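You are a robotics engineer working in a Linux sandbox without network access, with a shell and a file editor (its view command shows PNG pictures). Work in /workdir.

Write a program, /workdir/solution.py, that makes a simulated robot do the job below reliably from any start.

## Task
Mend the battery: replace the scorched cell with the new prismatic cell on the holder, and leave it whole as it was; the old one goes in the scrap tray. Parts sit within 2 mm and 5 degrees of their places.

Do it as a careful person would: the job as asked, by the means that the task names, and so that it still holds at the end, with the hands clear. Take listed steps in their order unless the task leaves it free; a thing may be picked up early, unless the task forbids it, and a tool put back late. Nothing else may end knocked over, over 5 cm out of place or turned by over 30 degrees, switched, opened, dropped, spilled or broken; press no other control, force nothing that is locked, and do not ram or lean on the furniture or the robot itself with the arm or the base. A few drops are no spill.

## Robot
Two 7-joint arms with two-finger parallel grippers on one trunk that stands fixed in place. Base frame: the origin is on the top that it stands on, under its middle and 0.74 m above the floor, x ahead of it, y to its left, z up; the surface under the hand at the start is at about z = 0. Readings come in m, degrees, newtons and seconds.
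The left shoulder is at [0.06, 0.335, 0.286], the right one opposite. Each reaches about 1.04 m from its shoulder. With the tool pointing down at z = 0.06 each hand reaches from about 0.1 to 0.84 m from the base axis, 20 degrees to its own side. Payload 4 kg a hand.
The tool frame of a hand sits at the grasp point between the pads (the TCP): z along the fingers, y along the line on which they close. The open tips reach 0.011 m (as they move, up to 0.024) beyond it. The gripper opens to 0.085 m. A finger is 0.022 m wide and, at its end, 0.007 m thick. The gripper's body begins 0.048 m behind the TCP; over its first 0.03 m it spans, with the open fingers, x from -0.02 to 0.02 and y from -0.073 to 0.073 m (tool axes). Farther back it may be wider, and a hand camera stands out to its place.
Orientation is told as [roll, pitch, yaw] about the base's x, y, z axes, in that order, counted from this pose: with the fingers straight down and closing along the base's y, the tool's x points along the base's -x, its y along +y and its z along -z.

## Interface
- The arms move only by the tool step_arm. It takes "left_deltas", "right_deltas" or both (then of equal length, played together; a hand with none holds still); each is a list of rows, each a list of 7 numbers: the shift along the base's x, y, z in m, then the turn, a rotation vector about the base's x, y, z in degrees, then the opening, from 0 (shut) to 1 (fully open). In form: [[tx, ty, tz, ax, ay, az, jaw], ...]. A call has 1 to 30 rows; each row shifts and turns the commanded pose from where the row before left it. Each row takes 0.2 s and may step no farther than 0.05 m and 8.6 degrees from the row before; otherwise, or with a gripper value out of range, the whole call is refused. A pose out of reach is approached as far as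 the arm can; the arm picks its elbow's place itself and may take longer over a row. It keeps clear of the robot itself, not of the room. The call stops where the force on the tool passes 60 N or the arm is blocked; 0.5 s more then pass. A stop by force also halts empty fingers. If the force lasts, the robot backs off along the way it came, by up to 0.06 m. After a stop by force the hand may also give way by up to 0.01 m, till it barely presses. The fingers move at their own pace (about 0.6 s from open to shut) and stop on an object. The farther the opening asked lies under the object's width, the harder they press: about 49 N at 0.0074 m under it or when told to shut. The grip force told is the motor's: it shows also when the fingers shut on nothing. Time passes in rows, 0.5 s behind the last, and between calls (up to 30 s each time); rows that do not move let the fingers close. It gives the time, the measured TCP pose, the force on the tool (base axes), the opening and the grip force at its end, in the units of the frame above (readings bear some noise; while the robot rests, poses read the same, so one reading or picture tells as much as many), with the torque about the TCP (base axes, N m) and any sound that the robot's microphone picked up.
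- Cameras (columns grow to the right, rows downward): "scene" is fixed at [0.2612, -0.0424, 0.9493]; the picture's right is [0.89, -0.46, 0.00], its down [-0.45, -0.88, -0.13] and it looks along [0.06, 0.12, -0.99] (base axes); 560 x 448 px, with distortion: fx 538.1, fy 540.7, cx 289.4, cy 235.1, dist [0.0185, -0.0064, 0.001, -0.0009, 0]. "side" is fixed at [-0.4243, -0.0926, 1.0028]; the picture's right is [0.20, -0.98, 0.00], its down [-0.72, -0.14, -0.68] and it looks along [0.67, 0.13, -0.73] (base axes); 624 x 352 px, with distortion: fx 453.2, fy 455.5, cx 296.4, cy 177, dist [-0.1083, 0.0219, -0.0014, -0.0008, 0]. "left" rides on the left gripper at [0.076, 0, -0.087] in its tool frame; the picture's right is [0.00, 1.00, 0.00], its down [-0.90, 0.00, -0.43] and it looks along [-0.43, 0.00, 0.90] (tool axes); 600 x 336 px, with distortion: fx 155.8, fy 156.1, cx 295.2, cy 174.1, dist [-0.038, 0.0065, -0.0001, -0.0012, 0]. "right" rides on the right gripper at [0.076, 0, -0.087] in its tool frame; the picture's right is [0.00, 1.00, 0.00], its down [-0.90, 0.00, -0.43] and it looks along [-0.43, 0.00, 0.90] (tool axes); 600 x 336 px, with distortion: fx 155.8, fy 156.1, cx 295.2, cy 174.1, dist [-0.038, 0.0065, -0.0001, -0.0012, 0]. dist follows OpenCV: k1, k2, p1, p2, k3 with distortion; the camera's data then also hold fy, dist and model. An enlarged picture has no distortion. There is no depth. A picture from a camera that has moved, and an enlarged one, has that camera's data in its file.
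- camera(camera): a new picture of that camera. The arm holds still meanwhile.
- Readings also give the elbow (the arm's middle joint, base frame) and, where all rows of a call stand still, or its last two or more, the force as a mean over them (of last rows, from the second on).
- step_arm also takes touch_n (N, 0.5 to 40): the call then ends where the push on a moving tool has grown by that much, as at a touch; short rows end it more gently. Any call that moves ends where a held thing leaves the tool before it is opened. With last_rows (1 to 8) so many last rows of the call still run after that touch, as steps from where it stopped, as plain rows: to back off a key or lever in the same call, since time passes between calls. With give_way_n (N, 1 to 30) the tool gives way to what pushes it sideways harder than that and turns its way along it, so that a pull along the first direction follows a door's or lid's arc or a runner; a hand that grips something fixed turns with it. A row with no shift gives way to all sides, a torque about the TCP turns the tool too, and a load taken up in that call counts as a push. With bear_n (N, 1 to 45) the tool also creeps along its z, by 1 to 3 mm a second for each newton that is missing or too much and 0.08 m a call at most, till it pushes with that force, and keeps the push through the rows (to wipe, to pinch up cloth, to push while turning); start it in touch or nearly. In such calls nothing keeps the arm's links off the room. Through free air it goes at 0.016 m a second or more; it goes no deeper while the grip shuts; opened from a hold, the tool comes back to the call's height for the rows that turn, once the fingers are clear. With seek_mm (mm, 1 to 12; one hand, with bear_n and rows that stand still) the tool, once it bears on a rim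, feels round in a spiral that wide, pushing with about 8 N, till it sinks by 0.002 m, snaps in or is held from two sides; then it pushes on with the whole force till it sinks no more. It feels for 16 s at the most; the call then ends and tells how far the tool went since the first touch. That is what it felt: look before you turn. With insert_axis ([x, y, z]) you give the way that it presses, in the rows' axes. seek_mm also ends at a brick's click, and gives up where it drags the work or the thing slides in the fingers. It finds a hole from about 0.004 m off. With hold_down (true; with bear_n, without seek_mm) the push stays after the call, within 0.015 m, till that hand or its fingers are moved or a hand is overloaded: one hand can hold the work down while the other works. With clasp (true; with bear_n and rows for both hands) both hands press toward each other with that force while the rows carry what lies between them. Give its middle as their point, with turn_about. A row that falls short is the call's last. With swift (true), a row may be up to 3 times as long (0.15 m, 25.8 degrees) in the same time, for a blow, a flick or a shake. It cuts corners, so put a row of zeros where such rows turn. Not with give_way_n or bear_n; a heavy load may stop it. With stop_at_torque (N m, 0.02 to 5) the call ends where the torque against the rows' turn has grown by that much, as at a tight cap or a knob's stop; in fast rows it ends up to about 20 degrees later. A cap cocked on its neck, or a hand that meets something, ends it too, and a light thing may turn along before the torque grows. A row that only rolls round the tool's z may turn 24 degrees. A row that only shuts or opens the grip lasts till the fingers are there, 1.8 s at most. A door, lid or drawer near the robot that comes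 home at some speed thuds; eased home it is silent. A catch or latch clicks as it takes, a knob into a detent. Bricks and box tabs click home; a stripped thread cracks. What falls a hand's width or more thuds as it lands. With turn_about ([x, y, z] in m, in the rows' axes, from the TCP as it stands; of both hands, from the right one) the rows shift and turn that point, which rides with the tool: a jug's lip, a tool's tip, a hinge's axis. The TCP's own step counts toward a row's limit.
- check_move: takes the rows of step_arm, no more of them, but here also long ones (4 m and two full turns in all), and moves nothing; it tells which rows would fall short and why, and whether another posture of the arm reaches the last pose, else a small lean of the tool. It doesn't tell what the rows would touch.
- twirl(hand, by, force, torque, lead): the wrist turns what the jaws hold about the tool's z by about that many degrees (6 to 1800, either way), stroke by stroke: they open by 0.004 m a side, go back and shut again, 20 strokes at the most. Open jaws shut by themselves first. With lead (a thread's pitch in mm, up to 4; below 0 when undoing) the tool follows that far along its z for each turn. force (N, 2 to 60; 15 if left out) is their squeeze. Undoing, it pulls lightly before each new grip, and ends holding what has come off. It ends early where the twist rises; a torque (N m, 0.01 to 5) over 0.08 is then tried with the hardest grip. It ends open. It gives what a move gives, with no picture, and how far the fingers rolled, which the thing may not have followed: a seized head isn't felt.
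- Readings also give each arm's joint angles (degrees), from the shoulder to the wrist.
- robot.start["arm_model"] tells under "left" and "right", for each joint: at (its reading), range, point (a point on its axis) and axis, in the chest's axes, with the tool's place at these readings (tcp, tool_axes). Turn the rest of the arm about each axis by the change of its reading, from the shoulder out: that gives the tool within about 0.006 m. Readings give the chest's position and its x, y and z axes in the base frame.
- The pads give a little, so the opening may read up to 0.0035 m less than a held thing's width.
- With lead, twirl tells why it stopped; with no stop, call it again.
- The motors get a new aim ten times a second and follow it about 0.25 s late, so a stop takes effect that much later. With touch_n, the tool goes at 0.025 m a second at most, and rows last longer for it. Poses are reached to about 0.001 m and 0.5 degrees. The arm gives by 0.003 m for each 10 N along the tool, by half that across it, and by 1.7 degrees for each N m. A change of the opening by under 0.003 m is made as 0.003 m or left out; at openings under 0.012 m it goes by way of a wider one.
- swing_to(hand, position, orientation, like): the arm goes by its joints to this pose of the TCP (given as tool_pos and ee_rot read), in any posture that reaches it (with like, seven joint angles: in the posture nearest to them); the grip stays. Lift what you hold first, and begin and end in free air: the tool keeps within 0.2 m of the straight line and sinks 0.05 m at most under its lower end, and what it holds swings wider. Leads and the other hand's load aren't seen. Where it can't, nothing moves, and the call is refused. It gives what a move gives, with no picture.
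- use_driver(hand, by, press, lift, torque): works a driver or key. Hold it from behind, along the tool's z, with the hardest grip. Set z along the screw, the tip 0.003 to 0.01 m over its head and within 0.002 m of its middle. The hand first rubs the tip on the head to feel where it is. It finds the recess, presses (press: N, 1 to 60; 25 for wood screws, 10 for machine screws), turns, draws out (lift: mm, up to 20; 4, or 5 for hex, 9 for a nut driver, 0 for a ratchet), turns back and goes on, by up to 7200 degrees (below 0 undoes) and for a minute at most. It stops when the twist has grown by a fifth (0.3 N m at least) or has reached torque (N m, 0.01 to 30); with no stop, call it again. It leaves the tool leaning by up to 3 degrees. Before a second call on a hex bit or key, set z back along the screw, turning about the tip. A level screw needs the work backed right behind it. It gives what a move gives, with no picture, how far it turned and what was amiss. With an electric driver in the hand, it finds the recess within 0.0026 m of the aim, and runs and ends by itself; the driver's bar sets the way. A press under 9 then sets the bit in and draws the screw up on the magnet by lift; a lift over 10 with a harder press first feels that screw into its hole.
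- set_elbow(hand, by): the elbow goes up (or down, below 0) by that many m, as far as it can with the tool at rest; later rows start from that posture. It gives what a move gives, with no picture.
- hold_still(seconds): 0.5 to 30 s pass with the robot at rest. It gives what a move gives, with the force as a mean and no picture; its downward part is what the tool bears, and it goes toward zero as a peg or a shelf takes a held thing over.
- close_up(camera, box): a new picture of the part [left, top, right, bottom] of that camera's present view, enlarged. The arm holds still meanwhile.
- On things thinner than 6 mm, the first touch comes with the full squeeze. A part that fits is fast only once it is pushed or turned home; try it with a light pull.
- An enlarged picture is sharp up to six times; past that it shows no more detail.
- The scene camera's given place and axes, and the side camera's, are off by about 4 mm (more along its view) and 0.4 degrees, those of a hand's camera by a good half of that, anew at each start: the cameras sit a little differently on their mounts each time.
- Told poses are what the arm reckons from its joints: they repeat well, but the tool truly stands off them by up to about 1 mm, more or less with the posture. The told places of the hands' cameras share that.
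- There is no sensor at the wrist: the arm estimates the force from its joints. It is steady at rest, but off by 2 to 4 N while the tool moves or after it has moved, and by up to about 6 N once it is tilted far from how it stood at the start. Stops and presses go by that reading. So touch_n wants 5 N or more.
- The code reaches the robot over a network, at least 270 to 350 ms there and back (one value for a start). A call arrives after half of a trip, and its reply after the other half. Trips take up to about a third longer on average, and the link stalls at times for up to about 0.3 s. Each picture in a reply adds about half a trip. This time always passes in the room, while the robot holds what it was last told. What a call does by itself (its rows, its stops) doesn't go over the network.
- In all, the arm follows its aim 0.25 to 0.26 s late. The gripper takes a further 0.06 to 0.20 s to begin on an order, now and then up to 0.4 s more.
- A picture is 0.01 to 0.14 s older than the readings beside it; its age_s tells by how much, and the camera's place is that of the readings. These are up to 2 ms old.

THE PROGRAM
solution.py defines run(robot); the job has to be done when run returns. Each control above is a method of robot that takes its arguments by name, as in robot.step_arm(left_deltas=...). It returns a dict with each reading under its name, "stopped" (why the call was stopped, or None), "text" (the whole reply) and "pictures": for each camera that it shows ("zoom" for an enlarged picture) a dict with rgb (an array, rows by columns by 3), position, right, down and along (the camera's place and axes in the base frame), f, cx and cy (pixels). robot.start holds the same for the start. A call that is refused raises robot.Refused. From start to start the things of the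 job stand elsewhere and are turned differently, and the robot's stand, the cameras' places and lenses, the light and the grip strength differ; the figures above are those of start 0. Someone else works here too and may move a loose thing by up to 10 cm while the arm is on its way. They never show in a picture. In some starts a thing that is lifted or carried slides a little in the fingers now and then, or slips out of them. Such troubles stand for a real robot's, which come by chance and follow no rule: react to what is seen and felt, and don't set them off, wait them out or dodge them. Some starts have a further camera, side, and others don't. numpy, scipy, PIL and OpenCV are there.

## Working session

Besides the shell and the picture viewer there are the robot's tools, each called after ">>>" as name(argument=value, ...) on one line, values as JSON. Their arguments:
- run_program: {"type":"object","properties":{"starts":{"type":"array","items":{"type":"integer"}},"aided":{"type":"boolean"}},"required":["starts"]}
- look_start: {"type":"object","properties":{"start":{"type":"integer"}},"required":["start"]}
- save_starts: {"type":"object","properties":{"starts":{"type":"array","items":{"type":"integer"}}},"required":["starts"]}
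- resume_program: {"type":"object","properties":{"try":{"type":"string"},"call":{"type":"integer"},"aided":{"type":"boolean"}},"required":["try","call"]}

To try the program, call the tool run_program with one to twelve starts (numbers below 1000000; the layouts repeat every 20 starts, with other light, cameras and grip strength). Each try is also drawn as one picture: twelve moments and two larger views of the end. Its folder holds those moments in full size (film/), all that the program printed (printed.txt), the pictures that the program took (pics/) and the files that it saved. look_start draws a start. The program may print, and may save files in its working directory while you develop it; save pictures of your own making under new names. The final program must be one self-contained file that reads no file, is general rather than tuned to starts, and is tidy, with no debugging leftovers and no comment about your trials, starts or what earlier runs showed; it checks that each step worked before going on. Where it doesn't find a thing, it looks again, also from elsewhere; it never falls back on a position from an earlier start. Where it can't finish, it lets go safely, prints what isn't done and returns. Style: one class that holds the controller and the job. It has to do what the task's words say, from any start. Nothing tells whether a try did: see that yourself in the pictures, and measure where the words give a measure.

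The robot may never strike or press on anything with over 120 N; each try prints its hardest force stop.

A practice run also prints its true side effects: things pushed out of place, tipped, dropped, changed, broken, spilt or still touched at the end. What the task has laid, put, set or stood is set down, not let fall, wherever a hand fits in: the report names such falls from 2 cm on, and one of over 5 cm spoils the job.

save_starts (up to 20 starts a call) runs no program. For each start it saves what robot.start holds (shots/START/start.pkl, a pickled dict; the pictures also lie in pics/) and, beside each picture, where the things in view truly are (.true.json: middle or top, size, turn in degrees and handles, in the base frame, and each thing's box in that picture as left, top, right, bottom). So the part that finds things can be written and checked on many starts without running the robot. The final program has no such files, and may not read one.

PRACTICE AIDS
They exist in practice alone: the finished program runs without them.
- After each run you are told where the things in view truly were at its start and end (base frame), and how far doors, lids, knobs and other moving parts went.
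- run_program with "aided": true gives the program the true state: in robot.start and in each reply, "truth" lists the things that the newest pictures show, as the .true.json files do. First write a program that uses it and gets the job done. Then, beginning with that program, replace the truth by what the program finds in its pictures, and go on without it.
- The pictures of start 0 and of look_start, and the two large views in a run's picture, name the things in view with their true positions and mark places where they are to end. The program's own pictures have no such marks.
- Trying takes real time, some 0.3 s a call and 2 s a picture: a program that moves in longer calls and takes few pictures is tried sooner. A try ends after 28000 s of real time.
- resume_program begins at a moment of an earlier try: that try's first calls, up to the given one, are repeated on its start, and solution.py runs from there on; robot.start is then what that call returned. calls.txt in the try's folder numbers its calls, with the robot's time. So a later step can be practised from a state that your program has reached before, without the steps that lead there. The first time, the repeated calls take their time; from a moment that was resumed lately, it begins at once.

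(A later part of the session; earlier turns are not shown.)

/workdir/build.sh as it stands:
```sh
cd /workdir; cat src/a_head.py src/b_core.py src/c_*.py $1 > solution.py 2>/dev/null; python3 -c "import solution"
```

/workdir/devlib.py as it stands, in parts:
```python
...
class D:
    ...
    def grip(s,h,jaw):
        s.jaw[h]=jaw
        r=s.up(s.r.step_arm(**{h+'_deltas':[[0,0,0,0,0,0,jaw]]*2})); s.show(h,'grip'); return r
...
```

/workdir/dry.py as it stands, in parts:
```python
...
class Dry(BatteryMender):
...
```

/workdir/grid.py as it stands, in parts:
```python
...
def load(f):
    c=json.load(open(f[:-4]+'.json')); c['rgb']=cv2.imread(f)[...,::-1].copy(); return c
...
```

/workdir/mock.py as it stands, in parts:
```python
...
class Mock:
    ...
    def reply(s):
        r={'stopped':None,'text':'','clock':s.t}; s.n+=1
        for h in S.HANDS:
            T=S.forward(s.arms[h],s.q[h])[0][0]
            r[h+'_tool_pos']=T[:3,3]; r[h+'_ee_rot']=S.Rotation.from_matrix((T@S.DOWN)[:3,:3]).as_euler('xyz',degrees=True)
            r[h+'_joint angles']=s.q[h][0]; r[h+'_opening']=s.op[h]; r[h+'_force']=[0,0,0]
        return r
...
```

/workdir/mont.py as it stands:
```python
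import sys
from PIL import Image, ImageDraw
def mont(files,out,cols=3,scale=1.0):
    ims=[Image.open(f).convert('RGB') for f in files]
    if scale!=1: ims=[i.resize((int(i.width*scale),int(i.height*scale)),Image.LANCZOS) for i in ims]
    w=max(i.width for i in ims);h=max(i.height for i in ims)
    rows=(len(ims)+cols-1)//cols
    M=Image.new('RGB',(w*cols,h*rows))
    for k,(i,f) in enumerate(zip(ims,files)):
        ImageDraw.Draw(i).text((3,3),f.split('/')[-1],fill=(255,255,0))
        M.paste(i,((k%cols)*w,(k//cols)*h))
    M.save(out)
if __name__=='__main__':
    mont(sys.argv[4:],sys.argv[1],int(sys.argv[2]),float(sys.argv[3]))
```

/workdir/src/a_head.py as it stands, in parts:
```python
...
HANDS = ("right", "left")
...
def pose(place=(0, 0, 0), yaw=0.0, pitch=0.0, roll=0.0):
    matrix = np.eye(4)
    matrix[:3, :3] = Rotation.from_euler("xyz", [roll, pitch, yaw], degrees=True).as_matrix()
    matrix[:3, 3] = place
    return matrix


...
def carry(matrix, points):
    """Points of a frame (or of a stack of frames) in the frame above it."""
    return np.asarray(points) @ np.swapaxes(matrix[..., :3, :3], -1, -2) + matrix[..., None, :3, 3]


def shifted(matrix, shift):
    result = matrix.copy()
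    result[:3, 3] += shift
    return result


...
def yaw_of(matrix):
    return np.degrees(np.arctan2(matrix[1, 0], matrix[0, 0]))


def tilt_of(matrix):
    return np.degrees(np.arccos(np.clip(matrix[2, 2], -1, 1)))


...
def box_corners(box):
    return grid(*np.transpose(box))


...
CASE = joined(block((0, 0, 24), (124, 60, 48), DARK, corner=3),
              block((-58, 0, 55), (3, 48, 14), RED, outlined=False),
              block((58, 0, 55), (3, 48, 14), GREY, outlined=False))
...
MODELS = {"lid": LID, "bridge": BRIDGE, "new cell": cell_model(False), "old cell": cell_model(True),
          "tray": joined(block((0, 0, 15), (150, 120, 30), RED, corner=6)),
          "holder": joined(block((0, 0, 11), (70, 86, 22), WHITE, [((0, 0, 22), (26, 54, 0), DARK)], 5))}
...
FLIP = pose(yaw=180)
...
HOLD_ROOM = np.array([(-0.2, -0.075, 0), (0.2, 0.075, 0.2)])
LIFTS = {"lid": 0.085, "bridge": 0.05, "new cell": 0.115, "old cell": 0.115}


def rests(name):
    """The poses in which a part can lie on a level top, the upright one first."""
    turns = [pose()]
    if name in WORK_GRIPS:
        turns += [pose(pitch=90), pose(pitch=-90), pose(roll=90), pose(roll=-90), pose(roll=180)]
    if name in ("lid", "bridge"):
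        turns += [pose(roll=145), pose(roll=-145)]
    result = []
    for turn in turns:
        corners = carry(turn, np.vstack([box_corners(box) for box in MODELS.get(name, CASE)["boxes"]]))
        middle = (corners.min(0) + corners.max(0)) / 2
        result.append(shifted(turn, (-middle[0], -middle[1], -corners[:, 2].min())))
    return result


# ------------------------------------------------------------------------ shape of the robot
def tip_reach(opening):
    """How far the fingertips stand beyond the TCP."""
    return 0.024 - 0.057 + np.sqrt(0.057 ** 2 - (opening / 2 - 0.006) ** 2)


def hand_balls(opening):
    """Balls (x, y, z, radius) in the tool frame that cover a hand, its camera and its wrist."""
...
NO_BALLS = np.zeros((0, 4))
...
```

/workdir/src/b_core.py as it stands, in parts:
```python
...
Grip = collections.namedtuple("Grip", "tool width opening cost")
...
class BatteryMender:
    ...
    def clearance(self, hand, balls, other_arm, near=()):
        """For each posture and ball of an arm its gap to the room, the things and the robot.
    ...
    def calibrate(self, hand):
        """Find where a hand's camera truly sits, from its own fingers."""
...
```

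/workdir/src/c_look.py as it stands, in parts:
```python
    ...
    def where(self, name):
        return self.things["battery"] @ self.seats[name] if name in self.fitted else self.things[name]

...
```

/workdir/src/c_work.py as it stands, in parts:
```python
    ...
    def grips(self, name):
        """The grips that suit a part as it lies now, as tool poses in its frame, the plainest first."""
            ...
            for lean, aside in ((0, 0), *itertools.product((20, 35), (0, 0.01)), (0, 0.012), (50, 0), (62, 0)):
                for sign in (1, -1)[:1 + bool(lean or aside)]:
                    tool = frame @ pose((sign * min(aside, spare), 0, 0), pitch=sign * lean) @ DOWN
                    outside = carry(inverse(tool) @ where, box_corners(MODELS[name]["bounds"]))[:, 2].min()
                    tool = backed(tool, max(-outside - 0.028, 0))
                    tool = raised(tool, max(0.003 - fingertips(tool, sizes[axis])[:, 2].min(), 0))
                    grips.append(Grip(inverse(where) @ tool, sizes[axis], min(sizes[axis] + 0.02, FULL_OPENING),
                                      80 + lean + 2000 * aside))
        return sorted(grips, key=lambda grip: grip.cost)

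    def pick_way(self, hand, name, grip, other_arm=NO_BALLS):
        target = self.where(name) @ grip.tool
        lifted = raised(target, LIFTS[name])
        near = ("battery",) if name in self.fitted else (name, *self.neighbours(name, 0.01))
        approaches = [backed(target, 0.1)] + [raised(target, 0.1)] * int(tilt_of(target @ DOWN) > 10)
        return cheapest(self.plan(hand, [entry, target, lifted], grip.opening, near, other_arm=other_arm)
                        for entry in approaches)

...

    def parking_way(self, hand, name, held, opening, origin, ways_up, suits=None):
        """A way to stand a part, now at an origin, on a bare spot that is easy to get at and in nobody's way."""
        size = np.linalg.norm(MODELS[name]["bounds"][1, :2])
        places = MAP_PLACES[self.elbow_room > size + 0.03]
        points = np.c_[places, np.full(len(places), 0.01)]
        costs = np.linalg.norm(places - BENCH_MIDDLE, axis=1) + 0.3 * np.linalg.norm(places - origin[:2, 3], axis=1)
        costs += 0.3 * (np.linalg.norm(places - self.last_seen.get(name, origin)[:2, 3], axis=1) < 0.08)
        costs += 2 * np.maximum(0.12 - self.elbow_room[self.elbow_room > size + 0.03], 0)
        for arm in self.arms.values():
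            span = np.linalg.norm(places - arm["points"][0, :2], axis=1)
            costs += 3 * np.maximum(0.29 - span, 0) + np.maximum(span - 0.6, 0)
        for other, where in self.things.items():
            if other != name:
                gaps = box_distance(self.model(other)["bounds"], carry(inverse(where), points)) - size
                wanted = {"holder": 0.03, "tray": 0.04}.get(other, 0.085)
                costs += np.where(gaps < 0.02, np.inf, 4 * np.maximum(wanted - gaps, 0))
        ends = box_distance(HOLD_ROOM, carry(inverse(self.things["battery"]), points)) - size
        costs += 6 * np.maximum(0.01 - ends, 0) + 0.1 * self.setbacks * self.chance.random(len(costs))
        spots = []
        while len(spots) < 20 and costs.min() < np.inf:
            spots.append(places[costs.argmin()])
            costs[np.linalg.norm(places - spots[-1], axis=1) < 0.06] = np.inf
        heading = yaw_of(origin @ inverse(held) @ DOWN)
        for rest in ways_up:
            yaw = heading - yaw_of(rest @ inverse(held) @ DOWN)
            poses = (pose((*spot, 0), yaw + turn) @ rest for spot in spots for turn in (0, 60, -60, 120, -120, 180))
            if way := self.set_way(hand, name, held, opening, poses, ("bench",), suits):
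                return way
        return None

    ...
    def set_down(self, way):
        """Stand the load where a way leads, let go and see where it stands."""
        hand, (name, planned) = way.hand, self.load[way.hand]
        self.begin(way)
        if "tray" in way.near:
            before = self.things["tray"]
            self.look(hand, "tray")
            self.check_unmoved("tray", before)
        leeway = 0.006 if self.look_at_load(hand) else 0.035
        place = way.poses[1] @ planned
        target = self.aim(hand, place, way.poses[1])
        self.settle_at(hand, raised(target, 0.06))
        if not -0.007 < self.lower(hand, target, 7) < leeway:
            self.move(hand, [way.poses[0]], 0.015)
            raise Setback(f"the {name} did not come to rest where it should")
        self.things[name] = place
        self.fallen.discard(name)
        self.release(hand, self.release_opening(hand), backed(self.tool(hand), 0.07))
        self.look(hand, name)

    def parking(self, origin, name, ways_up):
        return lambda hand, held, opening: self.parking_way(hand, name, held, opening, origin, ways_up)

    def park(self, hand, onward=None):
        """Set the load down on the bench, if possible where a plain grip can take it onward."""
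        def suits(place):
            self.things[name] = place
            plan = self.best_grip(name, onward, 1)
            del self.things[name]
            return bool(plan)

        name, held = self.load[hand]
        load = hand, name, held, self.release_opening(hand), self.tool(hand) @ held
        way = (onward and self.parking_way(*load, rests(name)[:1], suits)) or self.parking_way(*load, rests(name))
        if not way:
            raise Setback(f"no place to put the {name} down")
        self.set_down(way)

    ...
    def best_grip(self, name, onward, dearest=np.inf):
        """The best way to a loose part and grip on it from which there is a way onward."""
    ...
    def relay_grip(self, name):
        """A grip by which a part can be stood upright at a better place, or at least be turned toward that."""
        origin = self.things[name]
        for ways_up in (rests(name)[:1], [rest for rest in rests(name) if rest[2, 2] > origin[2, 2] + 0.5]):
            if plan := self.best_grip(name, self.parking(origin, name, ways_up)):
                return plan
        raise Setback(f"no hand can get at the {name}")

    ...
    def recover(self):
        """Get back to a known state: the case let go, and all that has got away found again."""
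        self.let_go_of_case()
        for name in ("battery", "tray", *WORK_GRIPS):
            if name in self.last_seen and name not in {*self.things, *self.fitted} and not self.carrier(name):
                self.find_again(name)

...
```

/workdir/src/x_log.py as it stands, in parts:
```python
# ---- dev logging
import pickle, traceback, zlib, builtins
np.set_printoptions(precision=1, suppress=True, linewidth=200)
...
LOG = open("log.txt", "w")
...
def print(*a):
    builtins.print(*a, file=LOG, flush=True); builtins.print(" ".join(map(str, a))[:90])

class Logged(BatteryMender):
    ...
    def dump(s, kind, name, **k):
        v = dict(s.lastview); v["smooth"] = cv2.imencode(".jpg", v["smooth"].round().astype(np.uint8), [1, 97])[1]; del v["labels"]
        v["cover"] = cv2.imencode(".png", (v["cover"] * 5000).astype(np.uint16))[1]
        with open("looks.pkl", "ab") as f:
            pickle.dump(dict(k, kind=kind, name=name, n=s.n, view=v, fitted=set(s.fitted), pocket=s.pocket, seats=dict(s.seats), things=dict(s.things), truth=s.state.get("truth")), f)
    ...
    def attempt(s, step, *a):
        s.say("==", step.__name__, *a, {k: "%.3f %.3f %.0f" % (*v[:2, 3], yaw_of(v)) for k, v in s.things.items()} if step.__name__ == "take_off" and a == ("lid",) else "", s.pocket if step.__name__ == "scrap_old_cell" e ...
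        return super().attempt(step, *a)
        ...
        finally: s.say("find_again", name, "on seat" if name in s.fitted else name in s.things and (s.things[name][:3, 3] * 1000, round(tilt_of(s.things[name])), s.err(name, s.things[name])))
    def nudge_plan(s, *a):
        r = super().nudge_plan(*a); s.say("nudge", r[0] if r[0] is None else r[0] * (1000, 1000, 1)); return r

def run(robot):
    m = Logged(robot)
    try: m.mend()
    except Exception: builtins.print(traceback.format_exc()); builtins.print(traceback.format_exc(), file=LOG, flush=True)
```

```bash
cd /workdir; cat runs/018_start18/log.txt | cut -c1-220 | tail -70
```

```text
[150 293s]     step_arm   ['heard: pop']
[150 293s]     z right 129.4 [-2.9  0.  -6.4] [ 0.2 -0.5  6.3]
[151 295s]     step_arm STOPPED: stopped in row 5 (right hand): the held thing left the tool; the commanded pose is now the measured one []
Setback: the bridge slipped out of the right hand
[167 323s] look bridge [0.94, 0.94, 0.91] lean moved 1.4 d[ 0.5 -0.4  0.3] yaw0.1 tilt0.0/0.0
[167 323s] find_again bridge on seat
[175 343s] look battery [0.71, 0.71]  moved 1.6 d[ 1.1 -0.6  1.8] yaw-1.1 tilt0.0/0.0
[181 354s] close left case 60.1 lean 38 [ 0.5 -0.2  1.4] 57.5
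[184 357s] look battery [0.66, 0.65]  moved 0.9 d[ 0.8 -0.   1.4] yaw-0.5 tilt0.0/0.0
[190 367s] close right bridge 12.1 lean 0 [-1.2 -2.4  0.5] 57.1
[191 370s]     z right 130.3 [-2.2 -1.6 -1.5] [ 0.4 -0.1  7.3]
[192 372s]     step_arm STOPPED: stopped in row 5 (right hand): the held thing left the tool; the commanded pose is now the measured one []
Setback: the bridge slipped out of the right hand
[205 396s] look bridge [0.89, 0.9, 0.9] lean moved 0.6 d[ 0.7 -0.2 -0.1] yaw-0.6 tilt0.0/0.0
[205 396s] find_again bridge on seat
[213 416s] look battery [0.65, 0.66]  moved 0.6 d[-0.2 -0.4  1.9] yaw-0.6 tilt0.0/0.0
[217 423s] close left case 60.5 lean 38 [1.5 0.2 1.9] 57.6
[220 426s] look battery [0.64, 0.64]  moved 0.9 d[0.5 0.  1.6] yaw-0.6 tilt0.0/0.0
[226 437s] close right bridge 12.1 lean 0 [-0.5 -2.9 -0.7] 57.8
[227 439s]     z right 130.7 [-1.7 -0.9 -4.1] [0.7 0.8 6.7]
[233 450s] load right bridge [0.95, 0.95, 0.8, 0.95, 0.9]  slid [-0.5 -0.1  3.3] [-0.   0.8  0.1] d[-0.7 -0.2  0.5] yaw0.2 tilt0.3/0.0
[238 460s] lower right bridge 0.2 [-0.1  0.3] [-1.6  0.5 -1.6] at 0.36 -0.39
[241 464s] look bridge [0.98, 0.98]  moved 1.5 d[-0.7  0.2  0.9] yaw0.0 tilt0.0/0.0
[241 464s] == find_scorched_cell  
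[246 476s] look battery [0.57, 0.57]  moved 1.5 d[ 0.1 -0.1  0.5] yaw-0.2 tilt0.0/0.0
[246 476s] == scrap_old_cell  2
[254 494s] look battery [0.64, 0.64]  moved 1.1 d[-0.7 -0.1 -0.2] yaw-0.4 tilt0.0/0.0
[260 505s] close left case 60.1 lean 38 [0.6 0.9 1.2] 57.3
[263 508s] look battery [0.52, 0.52]  moved 0.9 d[-1.   0.  -0.3] yaw-0.4 tilt0.0/0.0
[269 518s] close right old cell 51.9 lean 0 [-3.  -0.3  0.7] 57.6
[270 520s]     z right 84.9 [-3.4 -0.5 -5.6] [0.7 0.7 6.5]
[281 548s] look tray [1.0, 1.0]  moved 2.0 d[ 1.3 -1.4  1.2] yaw-0.2 tilt0.0/0.0
[282 548s] load right old cell [0.52, 0.32, 0.26, 0.27, 0.38]  slid [ 2.3 -0.  -0.8] [-0.   0.9  0. ] d[ 1.3 -1.4 -0.5] yaw0.1 tilt0.9/0.0
[287 559s] lower right old cell 0.5 [-0.1  0.7] [-2.  -0.6 -4.2] at 0.25 0.12
[290 563s] look old cell [0.47, 0.48, 0.55] lean moved 2.6 d[ 0.3 -0.5  0.2] yaw-0.7 tilt0.0/0.0
[291 563s] look tray [1.0, 1.0]  moved 1.7 d[ 1.6 -0.1  2.1] yaw-0.4 tilt0.0/0.0
[291 563s] == fit new cell  
[295 570s] look new cell [0.88, 0.9]  moved 1.9 d[-0.1 -1.5  1. ] yaw-0.8 tilt0.0/0.0
[301 581s] close right new cell 51.9 lean 0 [-1.9  2.  -1.3] 57.5
[302 581s] load right new cell [0.82, 0.82, 0.81, 0.77, 0.29]  slid [-0.8  0.1 -0.4] [ 0.1 -0.9  0. ] d[ 0.7 -1.4  1.5] yaw0.2 tilt0.9/0.0
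[309 603s] look battery [0.61, 0.63]  moved 2.0 d[-2.9 -0.6  0.1] yaw-0.9 tilt0.0/0.0
[310 603s] load right new cell [0.86, 0.86, 0.26, 0.86, 0.43]  slid [ 0.  -0.1  0.5] [0.  0.3 0. ] d[-2.  -1.2  0.1] yaw-0.4 tilt0.5/1.0
[311 606s]     z right 184.2 [-1.8 -1.  -3.1] [ 1.1 -0.2  0.4]
[314 610s] load right new cell [0.82, 0.82, 0.3, 0.8, 0.82]  slid [ 0.2 -0.1 -0.3] [0.1 0.  0. ] d[-0.7 -0.2  1.5] yaw0.2 tilt0.1/0.0
[315 612s]     z right 184.8 [-2.6  0.3 -4.1] [1.2 0.  0.4]
[319 621s] lower right new cell 1.3 [0.2 0.1] [-2.1  0.  -3.8] at 0.27 -0.19
[320 622s]     z right 75.5 [-1.1  0.2  2. ] [ 1.1 -0.1  0.4]
[321 624s]     z right 75.4 [-2.3 -0.1  7.6] [1.2 0.  0.3]
[322 625s]     z right 75.4 [-3.3 -0.6 13.5] [ 1.2 -0.1  0.3]
[323 626s]     z right 75.5 [-1.4  0.2  2.1] [ 1.1 -0.1  0.5]
[326 631s] look battery [0.68, 0.68]  moved 0.8 d[-0.3 -0.4 -0.4] yaw-0.3 tilt0.0/0.0
[326 631s] == fit bridge  
[334 654s] look bridge [0.96, 0.96]  moved 1.1 d[-0.5 -0.8  1.1] yaw0.1 tilt0.0/0.0
[340 664s] close right bridge 12.1 lean 15 [-5.2  1.5 -2.2] 57.7
[341 664s] load right bridge [0.95, 0.62, 0.79, 0.66, 0.77]  slid [ 0.  -0.2  0.2] [-0.   0.4  0. ] d[-0.8 -0.5  0.9] yaw0.1 tilt0.4/0.0
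[342 667s]     z right 85.6 [-3.4  1.9 -1.4] [1.2 0.2 0.5]
[345 677s]     swing_to STOPPED: stopped (right hand): the held thing left the tool; the commanded pose is now the measured one ['heard: thud']
Setback: the bridge slipped out of the right hand
[379 751s] look bridge [0.85, 0.85, 1.0] lean moved 1.1 d[-0.4 -0.2  0.6] yaw179.4 tilt140.6/142.0 BAD
[379 751s] find_again bridge (array([ 481.6, -392.1,   20.3]), 141, 'd[-0.4 -0.2  0.6] yaw179.4 tilt140.6/142.0 BAD')
Setback: no hand can get at the bridge
Setback: no hand can get at the bridge
Setback: no hand can get at the bridge
Setback: no hand can get at the bridge
Setback: no hand can get at the bridge
Setback: no hand can get at the bridge
Setback: no hand can get at the bridge
Setback: no hand can get at the bridge
[379 751s] == clear_hands  
Not done: put the bridge back; put the lid back
```

```bash
cd /workdir && for s in 11 5 9 14 15; do echo "=== $s"; grep -E -B2 "Setback|BAD|NONE|STOPPED|find_again|nudge|Traceback" runs/018_start$s/log.txt | cut -c1-200; done
```

```text
=== 11
[193 372s] load right new cell [0.79, 0.79, 0.39, 0.78, 0.76]  slid [ 0.1  0.2 -0.4] [ 0.  -0.1  0. ] d[-1.1 -1.2  1.9] yaw-0.4 tilt0.1/1.0
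[194 374s]     z right 183.8 [-1.5 -2.2 -1.3] [ 0.3 -0.4  0.5]
[195 376s]     step_arm STOPPED: stopped in row 4 (right hand): the held thing left the tool; the commanded pose is now the measured one ['heard: thud']
Setback: the new cell slipped out of the right hand
[208 394s] look new cell [0.71, 0.72]  moved 2.7 d[0.1 0.4 1.3] yaw-174.3 tilt90.0/90.0 BAD
[208 394s] find_again new cell (array([ 636.5, -138.4,   13.3]), 90, 'd[0.1 0.4 1.3] yaw-174.3 tilt90.0/90.0 BAD')
[214 410s] look new cell [0.82]  moved 2.7 d[ 0.2 -2.1  2.3] yaw-4.9 tilt90.0/90.0 BAD
[220 420s] close right new cell 52.0 lean 20 [-0.8 -2.   0.7] 45.6
[221 420s] load right new cell [0.77, 0.77, 0.37, 0.77, 0.27]  slid [ 0.5 -0.   1. ] [0.  1.  0.1] d[ 0.2 -2.3  2. ] yaw-114.6 tilt89.0/90.0 BAD
[222 422s]     step_arm STOPPED: stopped in row 6 (right hand): the held thing left the tool; the commanded pose is now the measured one []
Setback: the new cell slipped out of the right hand
[233 441s] look new cell [0.7]  moved 1.5 d[1.2 0.1 1.5] yaw5.1 tilt90.0/90.0 BAD
[233 441s] find_again new cell (array([ 642.2, -136.1,   13.5]), 90, 'd[1.2 0.1 1.5] yaw5.1 tilt90.0/90.0 BAD')
[239 459s] look new cell [0.84, 0.84]  moved 2.0 d[ 1.4 -1.8  2.1] yaw5.0 tilt90.0/90.0 BAD
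[244 467s] close right new cell 52.0 lean 20 [-0.8 -1.4  1. ] 46.2
[245 467s] load right new cell [0.8, 0.8, 0.37, 0.8, 0.36]  slid [ 1.1 -0.3  0.6] [-0.   1.1 -0. ] d[-0.  -2.6  2. ] yaw55.0 tilt88.9/90.0 BAD
=== 5
[75 153s]     z left 146.6 [ -0.3  -0.6 -13.2] [ 0.4 -1.5 -0.3]
[76 155s]     z left 136.4 [ 0.2  0.8 -9.6] [ 0.4 -1.5 -0.4]
[76 155s] nudge [ 24. -24.  22.]
--
[79 163s]     z left 136.4 [ -0.2   0.5 -10.1] [ 0.4 -1.5 -0.3]
[82 167s] look battery [0.74, 0.74]  moved 0.7 d[ 0.4 -0.8  0.1] yaw0.3 tilt0.0/0.0
Setback: there was no room to hold the case
--
[111 224s]     z right 147.6 [ 0.3  0.5 -1. ] [0.5 0.7 6. ]
[124 249s] load right lid [0.81, 0.81, 0.54, 0.41, 0.5]  slid [-0.3 -0.  -0.1] [-0.  -0.1 -0. ] d[-0.1 -0.7 -0.7] yaw0.3 tilt0.4/0.0
[128 257s]     step_arm STOPPED: stopped in row 10 (right hand): the held thing left the tool; the commanded pose is now the measured one []
Setback: the lid slipped out of the right hand
[136 266s] look lid [0.85, 0.85]  moved 1.3 d[-0.3 -1.1 -0.7] yaw0.4 tilt0.0/0.0
[136 266s] find_again lid (array([ 412.7, -193.1,   -0.2]), 0, 'd[-0.3 -1.1 -0.7] yaw0.4 tilt0.0/0.0')
--
[147 287s]     z left 127.1 [  0.5   0.7 -12.4] [ 0.2 -0.7  0.5]
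[148 289s]     z left 117.4 [ 0.4 -0.1 -7.7] [ 0.2 -0.8  0.5]
[148 289s] nudge [24.  0. 22.]
--
[151 300s]     z left 117.2 [-0.3  0.8 -9. ] [ 0.1 -0.8  0.7]
[154 304s] look battery [0.75, 0.75]  moved 1.2 d[ 0.5 -0.   0.4] yaw-0.2 tilt0.0/0.0
Setback: there was no room to hold the case
=== 9
[119 241s]     z left 125.8 [  0.7   0.  -11.8] [-0.3  1.6  0.3]
[120 243s]     z left 116.2 [ 0.3  0.5 -9.9] [-0.4  1.6  0.2]
[120 243s] nudge [  0.   0. -22.]
--
[123 279s]     z left 116.3 [ 0.3 -1.4 -9.8] [-0.4  1.6  0.3]
[126 283s] look battery [0.74, 0.72]  moved 1.0 d[ 0.5 -0.  -0.6] yaw0.2 tilt0.0/0.0
Setback: there was no room to hold the case
=== 14
=== 15
[220 402s] load left bridge [0.87, 0.5, 0.87, 0.86, 0.9]  slid [-0.3 -0.2 -0.2] [-0.   0.3  0. ] d[ 0.1  0.1 -0.6] yaw-0.4 tilt0.3/0.0
[221 404s]     z left 81.0 [ 1.3 -0.5 -1.9] [-1.2  1.3  1.2]
[228 422s]     swing_to STOPPED: stopped (left hand): the held thing left the tool; the commanded pose is now the measured one []
Setback: the bridge slipped out of the left hand
[236 434s] look bridge [0.15, 0.14, 0.15] lean NONE d[196.1  46.4  84.5] yaw50.2 tilt0.0/0.0 BAD
[240 440s] look bridge [0.99, 0.54]  moved 9.7 d[ 0.1  0.3 -0.2] yaw-0.7 tilt0.0/0.0
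[240 440s] find_again bridge (array([  50.1, -185.7,   -0.2]), 0, 'd[ 0.1  0.3 -0.2] yaw-0.7 tilt0.0/0.0')
```

View /workdir/runs/018_start18/film.png

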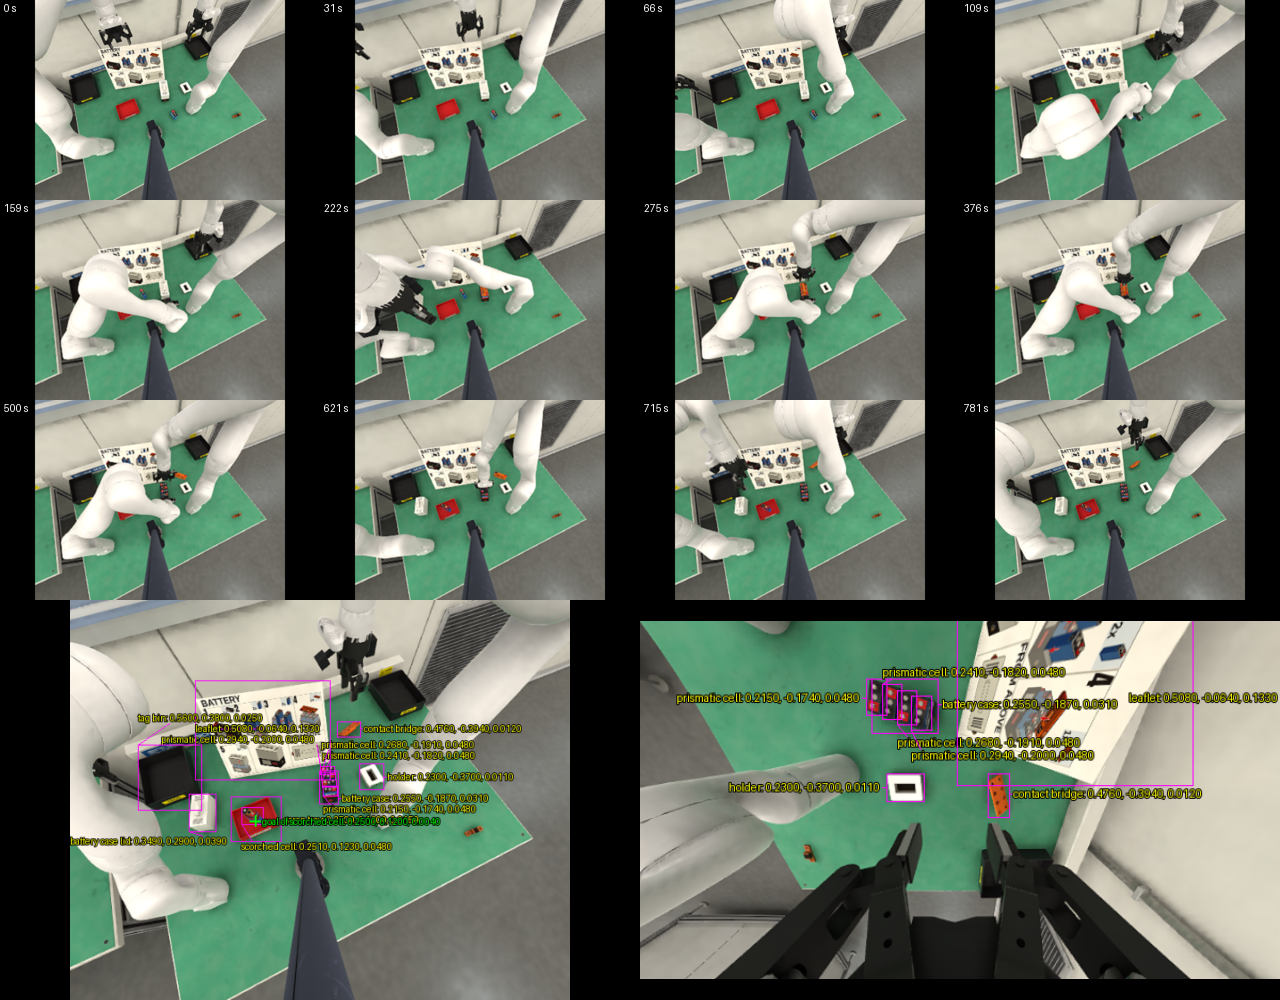

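```bash
cd /workdir && ls runs/018_start18/pics | tail -12; sed -n 338,350p runs/018_start18/calls.txt | cut -c1-260; cat mock.py | head -120; cat dry.py
```

```text
409_left.json
409_left.png
411_left.json
411_left.png
418_left.json
418_left.png
419_scene.json
419_scene.png
420_side.json
420_side.png
427_zoom.json
427_zoom.png
338 661.1 s step_arm
339 662.5 s step_arm
340 664.2 s step_arm
341 664.6 s close_up
342 667.0 s step_arm
343 671.9 s swing_to
344 674.5 s swing_to
345 677.1 s swing_to
346 678.4 s step_arm
347 678.9 s camera
348 679.5 s camera
349 680.1 s camera
350 680.7 s camera
"""kinematic stand-in for the robot (dev only)"""
import pickle,numpy as np
import solution as S
class Mock:
    class Refused(Exception): pass
    def __init__(s,i,state=None):
        s.start=pickle.load(open(f'/workdir/shots/{i}/start.pkl','rb')); s.start['text']=''
        if state: s.start.update(state)
        s.arms={h:S.arm_model(s.start,h) for h in S.HANDS}
        s.q={h:np.array([s.start[h+'_joint angles']],float) for h in S.HANDS}
        s.op={h:.085 for h in S.HANDS}; s.t=0; s.n=0; s.swings=0; s.width={h:0 for h in S.HANDS}
        s.start.update(s.reply())
    def reply(s):
        r={'stopped':None,'text':'','clock':s.t}; s.n+=1
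        for h in S.HANDS:
            T=S.forward(s.arms[h],s.q[h])[0][0]
            r[h+'_tool_pos']=T[:3,3]; r[h+'_ee_rot']=S.Rotation.from_matrix((T@S.DOWN)[:3,:3]).as_euler('xyz',degrees=True)
            r[h+'_joint angles']=s.q[h][0]; r[h+'_opening']=s.op[h]; r[h+'_force']=[0,0,0]
        return r
    def step_arm(s,left_deltas=None,right_deltas=None,**k):
        for h,rows in(('left',left_deltas),('right',right_deltas)):
            if rows is None: continue
            T=S.forward(s.arms[h],s.q[h])[0][0]
            for r in rows:
                T=S.shifted(T,r[:3]); T[:3,:3]=S.Rotation.from_rotvec(r[3:6],degrees=True).as_matrix()@T[:3,:3]
                s.q[h],ok=S.solve(s.arms[h],s.q[h],T,4); s.op[h]=max(r[6]*.085,s.width[h]); s.t+=.2
        s.t+=.9; return s.reply()
    def swing_to(s,hand,position,orientation,like):
        s.t+=1+np.abs(s.q[hand]-like).max()/25; s.q[hand]=np.array([like]); s.swings+=1; return s.reply()
    def camera(s,camera): return dict(s.reply(),pictures={camera:s.start['pictures'][camera]})
"""dry run of the whole job on the kinematic stand-in, with perfect sight"""
from mock import *
import sys,time,io,contextlib
from solution import *
class Dry(BatteryMender):
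    def survey(s): pass
    def sight(s,h,n): return True
    def comes_off(s,h,r): return bool(s.holder) or 'cell' in s.load[h][0]
    def nudge_plan(s,h,n):
        r=super().nudge_plan(h,n); s.log.append('nudge%s'%r[0]); return r
    def look(s,h,n): return None
    def look_at_load(s,h): return True
    def find_scorched_cell(s):
        s.look_at_battery(); p=s.P; s.pocket,s.seats['old cell'],s.seats['new cell']=p,POCKETS[p],POCKETS[p]; s.fitted.add('old cell')
    def close_on(s,h,n,w):
        s.robot.width[h]=w; s.set_jaw(h,0); s.log.append('%s:%s%d'%(n,h[0],round(tilt_of(s.tool(h)@DOWN))))
    def lower(s,h,t,f): s.move(h,[t]); return 0
    def press(s,h,n): s.log.append('fit'); return True
    def set_down(s,w):
        s.log.append('set(%.2f,%.2f)'%tuple(w.poses[1][:2,3])); super().set_down(w)
S.ATTEMPTS=3
def dry(i,P,edit=None):
    d=pickle.load(open(f'shots/{i}/map.pkl','rb')); r=Mock(i); r.q=d['q']; r.start.update(r.reply())
    m=Dry(r); m.things=d['things']; m.room=d['room'].astype(np.float32); m.elbow_room=d['elbow_room']; m.bench=d['elbow_room']>0; m.P=P; m.log=[]
    from dv import truth
    if abs((yaw_of(m.things['battery'])-truth(i)['battery case']['yaw']+180)%360-180)>90: m.things['battery']=m.things['battery']@FLIP
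    if edit: edit(m)
    t=time.time(); b=io.StringIO()
    with contextlib.redirect_stdout(b): m.mend()
    L=b.getvalue().splitlines()
    print(i,P,'%.0fs cpu %.0fs %d calls %d sw'%(time.time()-t,r.t,r.n,r.swings),' '.join(m.log),'|',sorted(set(L[:-1])),L[-1][:40],flush=True)
    return m
if __name__=='__main__':
    for i in map(int,sys.argv[1:]): dry(i,2)
```

```bash
cd /workdir && cat dv.py | head -70; python3 mont.py v/a.png 2 1 runs/018_start18/pics/427_zoom.png runs/018_start18/pics/418_left.png; python3 - <<'E'
import pickle
L=[]
f=open('runs/018_start18/looks.pkl','rb')
while True:
    try: L.append(pickle.load(f))
    except EOFError: break
print(len(L)); import numpy as np; np.set_printoptions(precision=3,suppress=True)
print(L[-1]['result']); print([t for t in L[-1]['truth'] if 'bridge' in t['name']])
E
```

```text
"""dev helpers"""
import json,pickle,glob,time,sys
exec(open('/workdir/src/a_head.py').read())
np.set_printoptions(precision=4,suppress=True,linewidth=200)
def mkview(c):
    if isinstance(c,str):
        f=c; c=json.load(open(f[:-4]+'.json')); c['rgb']=cv2.imread(f)[...,::-1].copy()
    sm=cv2.GaussianBlur(c['rgb'].astype(np.float32),(0,0),.7)
    return dict(eye=np.array(c['position'],float),axes=np.array([c['right'],c['down'],c['along']]),focal=np.array([c['f'],c.get('fy',c['f'])]),centre=np.array([c['cx'],c['cy']]),dist=np.array(c.get('dist',np.zeros(5))),smooth=sm,labels=colour_labels(sm),cover=np.full(sm.shape[:2],9,np.float32),rgb=c['rgb'])
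PAL=np.array([[128,128,128],[0,160,0],[255,255,255],[0,0,0],[0,80,255],[255,0,0],[255,160,0]],np.uint8)
def save(f,im): cv2.imwrite(f,np.ascontiguousarray(im[...,::-1]))
def sheet(ims,cols,f='v/a.png'):
    h=max(i.shape[0] for i in ims);w=max(i.shape[1] for i in ims); rows=-(-len(ims)//cols)
    M=np.zeros((rows*h,cols*w,3),np.uint8)
    for k,i in enumerate(ims): M[k//cols*h:k//cols*h+i.shape[0],k%cols*w:k%cols*w+i.shape[1]]=i
    save(f,M)
def overlay(model,T,v,im=None):
    im=v['rgb'].copy() if im is None else im
    pts,ac,pix,sc=find_edges(model,T,v,.001,False); uv=project(v,carry(T,pts))[0]
    for a,b,c,s in zip(uv,pix,ac,sc):
        ok=np.isfinite(b[0]) and abs((a-b)@c)/s<.0006
        cv2.circle(im,tuple(np.rint(a*16).astype(int)),14,(0,255,255) if ok else (255,0,255),-1,cv2.LINE_AA,4)
    return im
def eul(T): return Rotation.from_matrix(T[:3,:3]).as_euler('xyz',degrees=True).round(2)
def truth(i):
    o={}
    for c in('scene','side','left','right'):
        for f in glob.glob(f'/workdir/shots/{i}/pics/000_{c}.true.json'):
          for t in json.load(open(f))['things']:
            if 'centre' in t:o[t['name']]=t
            elif t['name'] not in o: o[t['name']]=dict(t,centre=t['top'])
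    return o
def tp(t): return pose((*t['centre'][:2],0),t['yaw'])
def survey(i):
    f=sorted(glob.glob(f'/workdir/runs/*_start{i}/survey.pkl'))[-1]; d=pickle.load(open(f,'rb'))
    for v in d['views']: v['rgb']=v['smooth']; v['smooth']=v['smooth'].astype(np.float32); v['cover']=v['cover'].astype(np.float32)
    return d
def rect(im,T,size,sc,col):
    P=carry(T,np.array([[-1,-1,0],[1,-1,0],[1,1,0],[-1,1,0]])*np.array(size)/2)
    cv2.polylines(im,[np.rint(((P[:,:2]-MAP_ORIGIN[:2])/MAP_PITCH+.5)[:,::-1]*sc).astype(np.int32)],True,col,1)
35
[[ 0.316 -0.734 -0.601  0.482]
 [-0.949 -0.24  -0.205 -0.392]
 [ 0.006  0.635 -0.772  0.02 ]
 [ 0.     0.     0.     1.   ]]
[{'name': 'contact bridge', 'centre': [0.476, -0.394, 0.012], 'size': [0.108, 0.05, 0.02], 'yaw': 109.0, 'tilt': 142, 'foot_top_z': [-0.012, 0.035]}]
```

View /workdir/v/a.png

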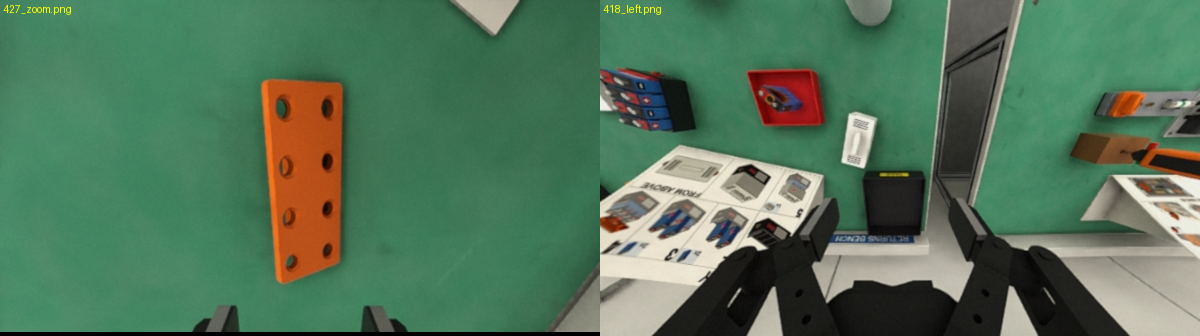

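```bash
cd /workdir && mkdir -p old/src2 && cp src/*.py old/src2/ && python3 - <<'E'
import re
def sub(f,a,b,n=1):
    s=open(f).read(); assert s.count(a)>=1,(f,a); assert n==0 or s.count(a)==n,(f,a,s.count(a)); open(f,'w').write(s.replace(a,b))
H,C,L,W='src/a_head.py','src/b_core.py','src/c_look.py','src/c_work.py'
s=open(H).read(); i=s.index('def rests(name):'); j=s.index('# ------------------------------------------------------------------------ shape of the robot')
s=s[:i]+'''def stood(name, turns):
    """A part turned by each of some (pitch, roll) and stood on a level top."""
    result = []
    for pitch, roll in turns:
        turn = pose(pitch=pitch, roll=roll)
        corners = carry(turn, np.vstack([box_corners(box) for box in MODELS.get(name, CASE)["boxes"]]))
        middle = (corners.min(0) + corners.max(0)) / 2
        result.append(shifted(turn, (-middle[0], -middle[1], -corners[:, 2].min())))
    return result


def rests(name):
    """The poses in which a part can lie on a level top, the upright one first."""
    return stood(name, [(0, 0), *OTHER_RESTS.get(name, ())])


def ways_up(name):
    """The poses in which a part may be let go, in ranks: upright, tipping upright by itself, any other."""
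    return stood(name, [(0, 0)]), stood(name, TIPPING_BACK.get(name, ())), rests(name)[1:]


def settled(name, place):
    """Where a part comes to rest when it is let go at a place."""
    if not 5 < tilt_of(place) < 75:
        return place
    corners = box_corners(MODELS[name]["boxes"][0])
    heights = carry(place, corners)[:, 2]
    pivot = corners[heights < heights.min() + 0.001].mean(0, keepdims=True)
    upright = pose(yaw=yaw_of(place))
    return shifted(upright, (carry(place, pivot) - carry(upright, pivot))[0])


'''+s[j:]
open(H,'w').write(s)
sub(H,'''LIFTS = {''','''ON_A_FACE = ((90, 0), (-90, 0), (0, 90), (0, -90), (0, 180))
OTHER_RESTS = {"lid": (*ON_A_FACE, (0, 147), (0, -147)), "bridge": ((0, 142), (0, -142), (0, 180)),
               "new cell": ON_A_FACE, "old cell": ON_A_FACE}
TIPPING_BACK = {"lid": ((25, 0), (-25, 0)), "bridge": ((0, 35), (0, -35), (0, 50), (0, -50), (55, 0), (-55, 0))}
LIFTS = {''')
sub(W,'''        return sorted(grips, key=lambda grip: grip.cost)
''','''        if name == "bridge" and abs(where[2, 1]) > 0.45:
            side = np.sign(where[2, 1])
            pinch = pose((0, side * (0.012 + tip_reach(0.006)), 0.003), roll=side * 90)
            grips += [Grip(shifted(pinch, (x, 0, 0)) @ flip, 0.006, 0.026, 80 + 1000 * abs(x))
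                      for x in (0, 0.025, -0.025) for flip in (pose(), FLIP)]
        return sorted(grips, key=lambda grip: grip.cost)
''')
sub(W,'def parking_way(self, hand, name, held, opening, origin, ways_up, suits=None):','def parking_way(self, hand, name, held, opening, origin, stances, suits=None):')
sub(W,'''        for rest in ways_up:
            yaw''','''        for rest in stances:
            yaw''')
sub(W,'''    def parking(self, origin, name, ways_up):
        return lambda hand, held, opening: self.parking_way(hand, name, held, opening, origin, ways_up)
''','''    def parking(self, origin, name, stances):
        return lambda hand, held, opening: self.parking_way(hand, name, held, opening, origin, stances)
''')
sub(W,'''        way = (onward and self.parking_way(*load, rests(name)[:1], suits)) or self.parking_way(*load, rests(name))
''','''        upright, tipping, others = ways_up(name)
        way = (onward and self.parking_way(*load, upright, suits)) or self.parking_way(*load, upright + tipping + others)
''')
sub(W,'''        for ways_up in (rests(name)[:1], [rest for rest in rests(name) if rest[2, 2] > origin[2, 2] + 0.5]):
            if plan := self.best_grip(name, self.parking(origin, name, ways_up)):
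                return plan
''','''        upright, tipping, others = ways_up(name)
        for stances in (upright, tipping, [rest for rest in others if rest[2, 2] > origin[2, 2] + 0.5], others):
            if stances and (plan := self.best_grip(name, self.parking(origin, name, stances))):
                return plan
''')
sub(W,'''        self.things[name] = place
        self.fallen.discard(name)''','''        self.things[name] = settled(name, place)
        self.fallen.discard(name)''')
E
grep -n "rests(" src/*.py | cut -c1-170; ls shots/18; cat build.sh
```

```text
src/a_head.py:263:def rests(name):
src/a_head.py:270:    return stood(name, [(0, 0)]), stood(name, TIPPING_BACK.get(name, ())), rests(name)[1:]
src/c_look.py:194:            found = search(self.model(name), MAIN_COLOUR[name], rests(name), views, self.resting_places(name, reach))
src/c_work.py:71:        places = (tray @ pose((x, 0, 0.004), yaw) @ rest for rest in rests("old cell")[:3]
src/c_work.py:247:            parking = self.parking(self.things[name], name, rests(name)[:1])
src/c_work.py:444:            self.fetch(name, self.parking(self.things[name], name, rests(name)))
map.pkl
pics
start.pkl
cd /workdir; cat src/a_head.py src/b_core.py src/c_*.py $1 > solution.py 2>/dev/null; python3 -c "import solution"
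```

```bash
cd /workdir && python3 - <<'E'
s=open('src/x_log.py').read()
s=s.replace('''    def nudge_plan(s, *a):''','''    def recover(s):
        if s.room is not None:
            if not os.path.exists("big.pkl"):
                pickle.dump({k: getattr(s, k) for k in BIG}, open("big.pkl", "wb"))
            with open("states.pkl", "ab") as f:
                pickle.dump({k: v for k, v in vars(s).items() if k not in BIG + ("robot", "state", "lastview", "models", "waypoints", "arms", "lenses")} | {"n": s.n, "state": {k: v for k, v in s.state.items() if k not in ("pictures", "arm_model")}}, f)
        super().recover()
    def nudge_plan(s, *a):''')
s=s.replace('import pickle, traceback, zlib, builtins','import pickle, traceback, os, builtins\nBIG = ("room", "bench", "elbow_room")')
s=s.replace('''def run(robot):
    m = Logged(robot)''','''def run(robot):
    m = Logged(robot)
    pickle.dump(dict(robot.start), open("start.pkl", "wb"))''')
open('src/x_log.py','w').write(s)
E
cat > src/x_res18.py <<'E'

class Proxy:
    def __init__(s, robot, start): s.robot, s.start = robot, start
    def __getattr__(s, k): return getattr(s.robot, k)
def loads(f):
    L = []; f = open(f, "rb")
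    while True:
        try: L.append(pickle.load(f))
        except EOFError: return L
def run(robot):
    m = Logged(Proxy(robot, pickle.load(open("/workdir/shots/18/start.pkl", "rb"))))
    m.state.update(robot.start)
    d = pickle.load(open("/workdir/shots/18/map.pkl", "rb")); m.room = d["room"].astype(np.float32); m.elbow_room = d["elbow_room"]; m.bench = d["elbow_room"] > 0
    L = loads("/workdir/runs/018_start18/looks.pkl")[-1]
    m.things, m.fitted, m.pocket, m.seats = L["things"], L["fitted"], L["pocket"], L["seats"]; m.things["bridge"] = L["result"]
    try:
        for h in HANDS: m.calibrate(h)
        m.attempt(m.fit, "bridge")
    except Exception: builtins.print(traceback.format_exc()); builtins.print(traceback.format_exc(), file=LOG, flush=True)
E
sh build.sh "src/x_log.py src/x_res18.py"
```

```text
(no output)
```

>>> resume_program(try="018_start18", call=379, aided=true)

```text
start 18: the program ran to its end; ended at 760 s after 8 calls; force stops 0; side effects: none; picture: runs/019_start18/film.png
truly, at the start (base frame, m): battery case middle [0.255, -0.185, 0.031], turned -16.0 degrees; prismatic cell middle [0.059, -0.174, 0.044], turned 97.0 degrees; battery case lid middle [0.255, -0.185, 0.087], turned -16.0 degrees; scrap tray top [0.25, 0.12, 0.004], turned -90.0 degrees; leaflet middle [0.508, -0.065, 0.133], turned -104.0 degrees; holder middle [0.23, -0.37, 0.011], turned -90.0 degrees; seal bin middle [0.56, -0.68, 0.025], turned -90.0 degrees; scrap tray middle [0.25, 0.12, 0.015], turned -90.0 degrees
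truly, at the end (base frame, m): battery case middle [0.255, -0.187, 0.031], turned -18.0 degrees; prismatic cell middle [0.215, -0.174, 0.048], turned -18.0 degrees; prismatic cell middle [0.241, -0.182, 0.048], turned 162.0 degrees; prismatic cell middle [0.268, -0.191, 0.048], turned -18.0 degrees; prismatic cell middle [0.294, -0.2, 0.048], turned 162.0 degrees; contact bridge middle [0.476, -0.394, 0.012], turned 109.0 degrees; battery case lid middle [0.349, 0.29, 0.039], turned -16.0 degrees; scorched cell middle [0.251, 0.123, 0.048], turned -47.0 degrees; scrap tray top [0.25, 0.12, 0.004], turned -90.0 degrees; seal bin middle [0.56, -0.68, 0.025], turned -90.0 degrees; holder middle [0.23, -0.37, 0.011], turned -90.0 degrees; leaflet middle [0.508, -0.064, 0.133], turned -104.0 degrees; tag bin middle [0.56, 0.38, 0.025], turned -90.0 degrees; scrap tray middle [0.25, 0.12, 0.015], turned -90.0 degrees
Setback: no hand can get at the bridge
Setback: no hand can get at the bridge
Setback: no hand can get at the bridge
Setback: no hand can get at the bridge
Setback: no hand can get at the bridge
Setback: no hand can get at the bridge
Setback: no hand can get at the bridge
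Setback: no hand can get at the bridge
Setback: no hand can get at the bridge
```

```bash
cd /workdir && sh build.sh && cat > t.py <<'E'
from dry import *
def loads(f):
    L = []; f = open(f, "rb")
    while True:
        try: L.append(pickle.load(f))
        except EOFError: return L
np.set_printoptions(precision=3,suppress=True,linewidth=200)
i=18
d=pickle.load(open(f'shots/{i}/map.pkl','rb')); r=Mock(i); r.q=d['q']; r.start.update(r.reply())
m=Dry(r); m.room=d['room'].astype(np.float32); m.elbow_room=d['elbow_room']; m.bench=d['elbow_room']>0; m.log=[]
L = loads("/workdir/runs/018_start18/looks.pkl")[-1]
m.things, m.fitted, m.pocket, m.seats = L["things"], L["fitted"], L["pocket"], L["seats"]; m.things["bridge"] = L["result"]
for g in m.grips('bridge'):
    if g.width<.01:
        T=m.where('bridge')@g.tool
        for h in HANDS:
            arm=m.arms[h]; w=carry(T,[(0,0,-.31)])[0]
            b=hand_balls(g.opening); B=np.c_[carry(T,b[:,:3]),b[:,3]]
            gaps=m.clearance(h,np.concatenate([B,np.tile([[.3,0,.7,.01]],(19,1))])[None],NO_BALLS,('bridge',))[0]
            print(h,g.cost,T[:3,2],'span',np.linalg.norm(w-arm['points'][1]).round(3),'gap',gaps.min().round(4),gaps.argmin(),bool(m.pick_way(h,'bridge',g)))
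E
OMP_NUM_THREADS=1 python3 t.py
```

```text
right 80 [ 0.734  0.24  -0.635] span 0.222 gap 0.0104 3 False
left 80 [ 0.734  0.24  -0.635] span 0.827 gap 0.0104 3 False
right 80 [ 0.734  0.24  -0.635] span 0.222 gap 0.0104 13 False
left 80 [ 0.734  0.24  -0.635] span 0.827 gap 0.0104 13 False
right 105.0 [ 0.734  0.24  -0.635] span 0.244 gap 0.0104 3 False
left 105.0 [ 0.734  0.24  -0.635] span 0.852 gap 0.0104 3 False
right 105.0 [ 0.734  0.24  -0.635] span 0.244 gap 0.0104 13 False
left 105.0 [ 0.734  0.24  -0.635] span 0.852 gap 0.0104 13 False
right 105.0 [ 0.734  0.24  -0.635] span 0.202 gap 0.0104 0 False
left 105.0 [ 0.734  0.24  -0.635] span 0.802 gap 0.0104 0 False
right 105.0 [ 0.734  0.24  -0.635] span 0.202 gap 0.0104 16 False
left 105.0 [ 0.734  0.24  -0.635] span 0.802 gap 0.0104 16 False
```

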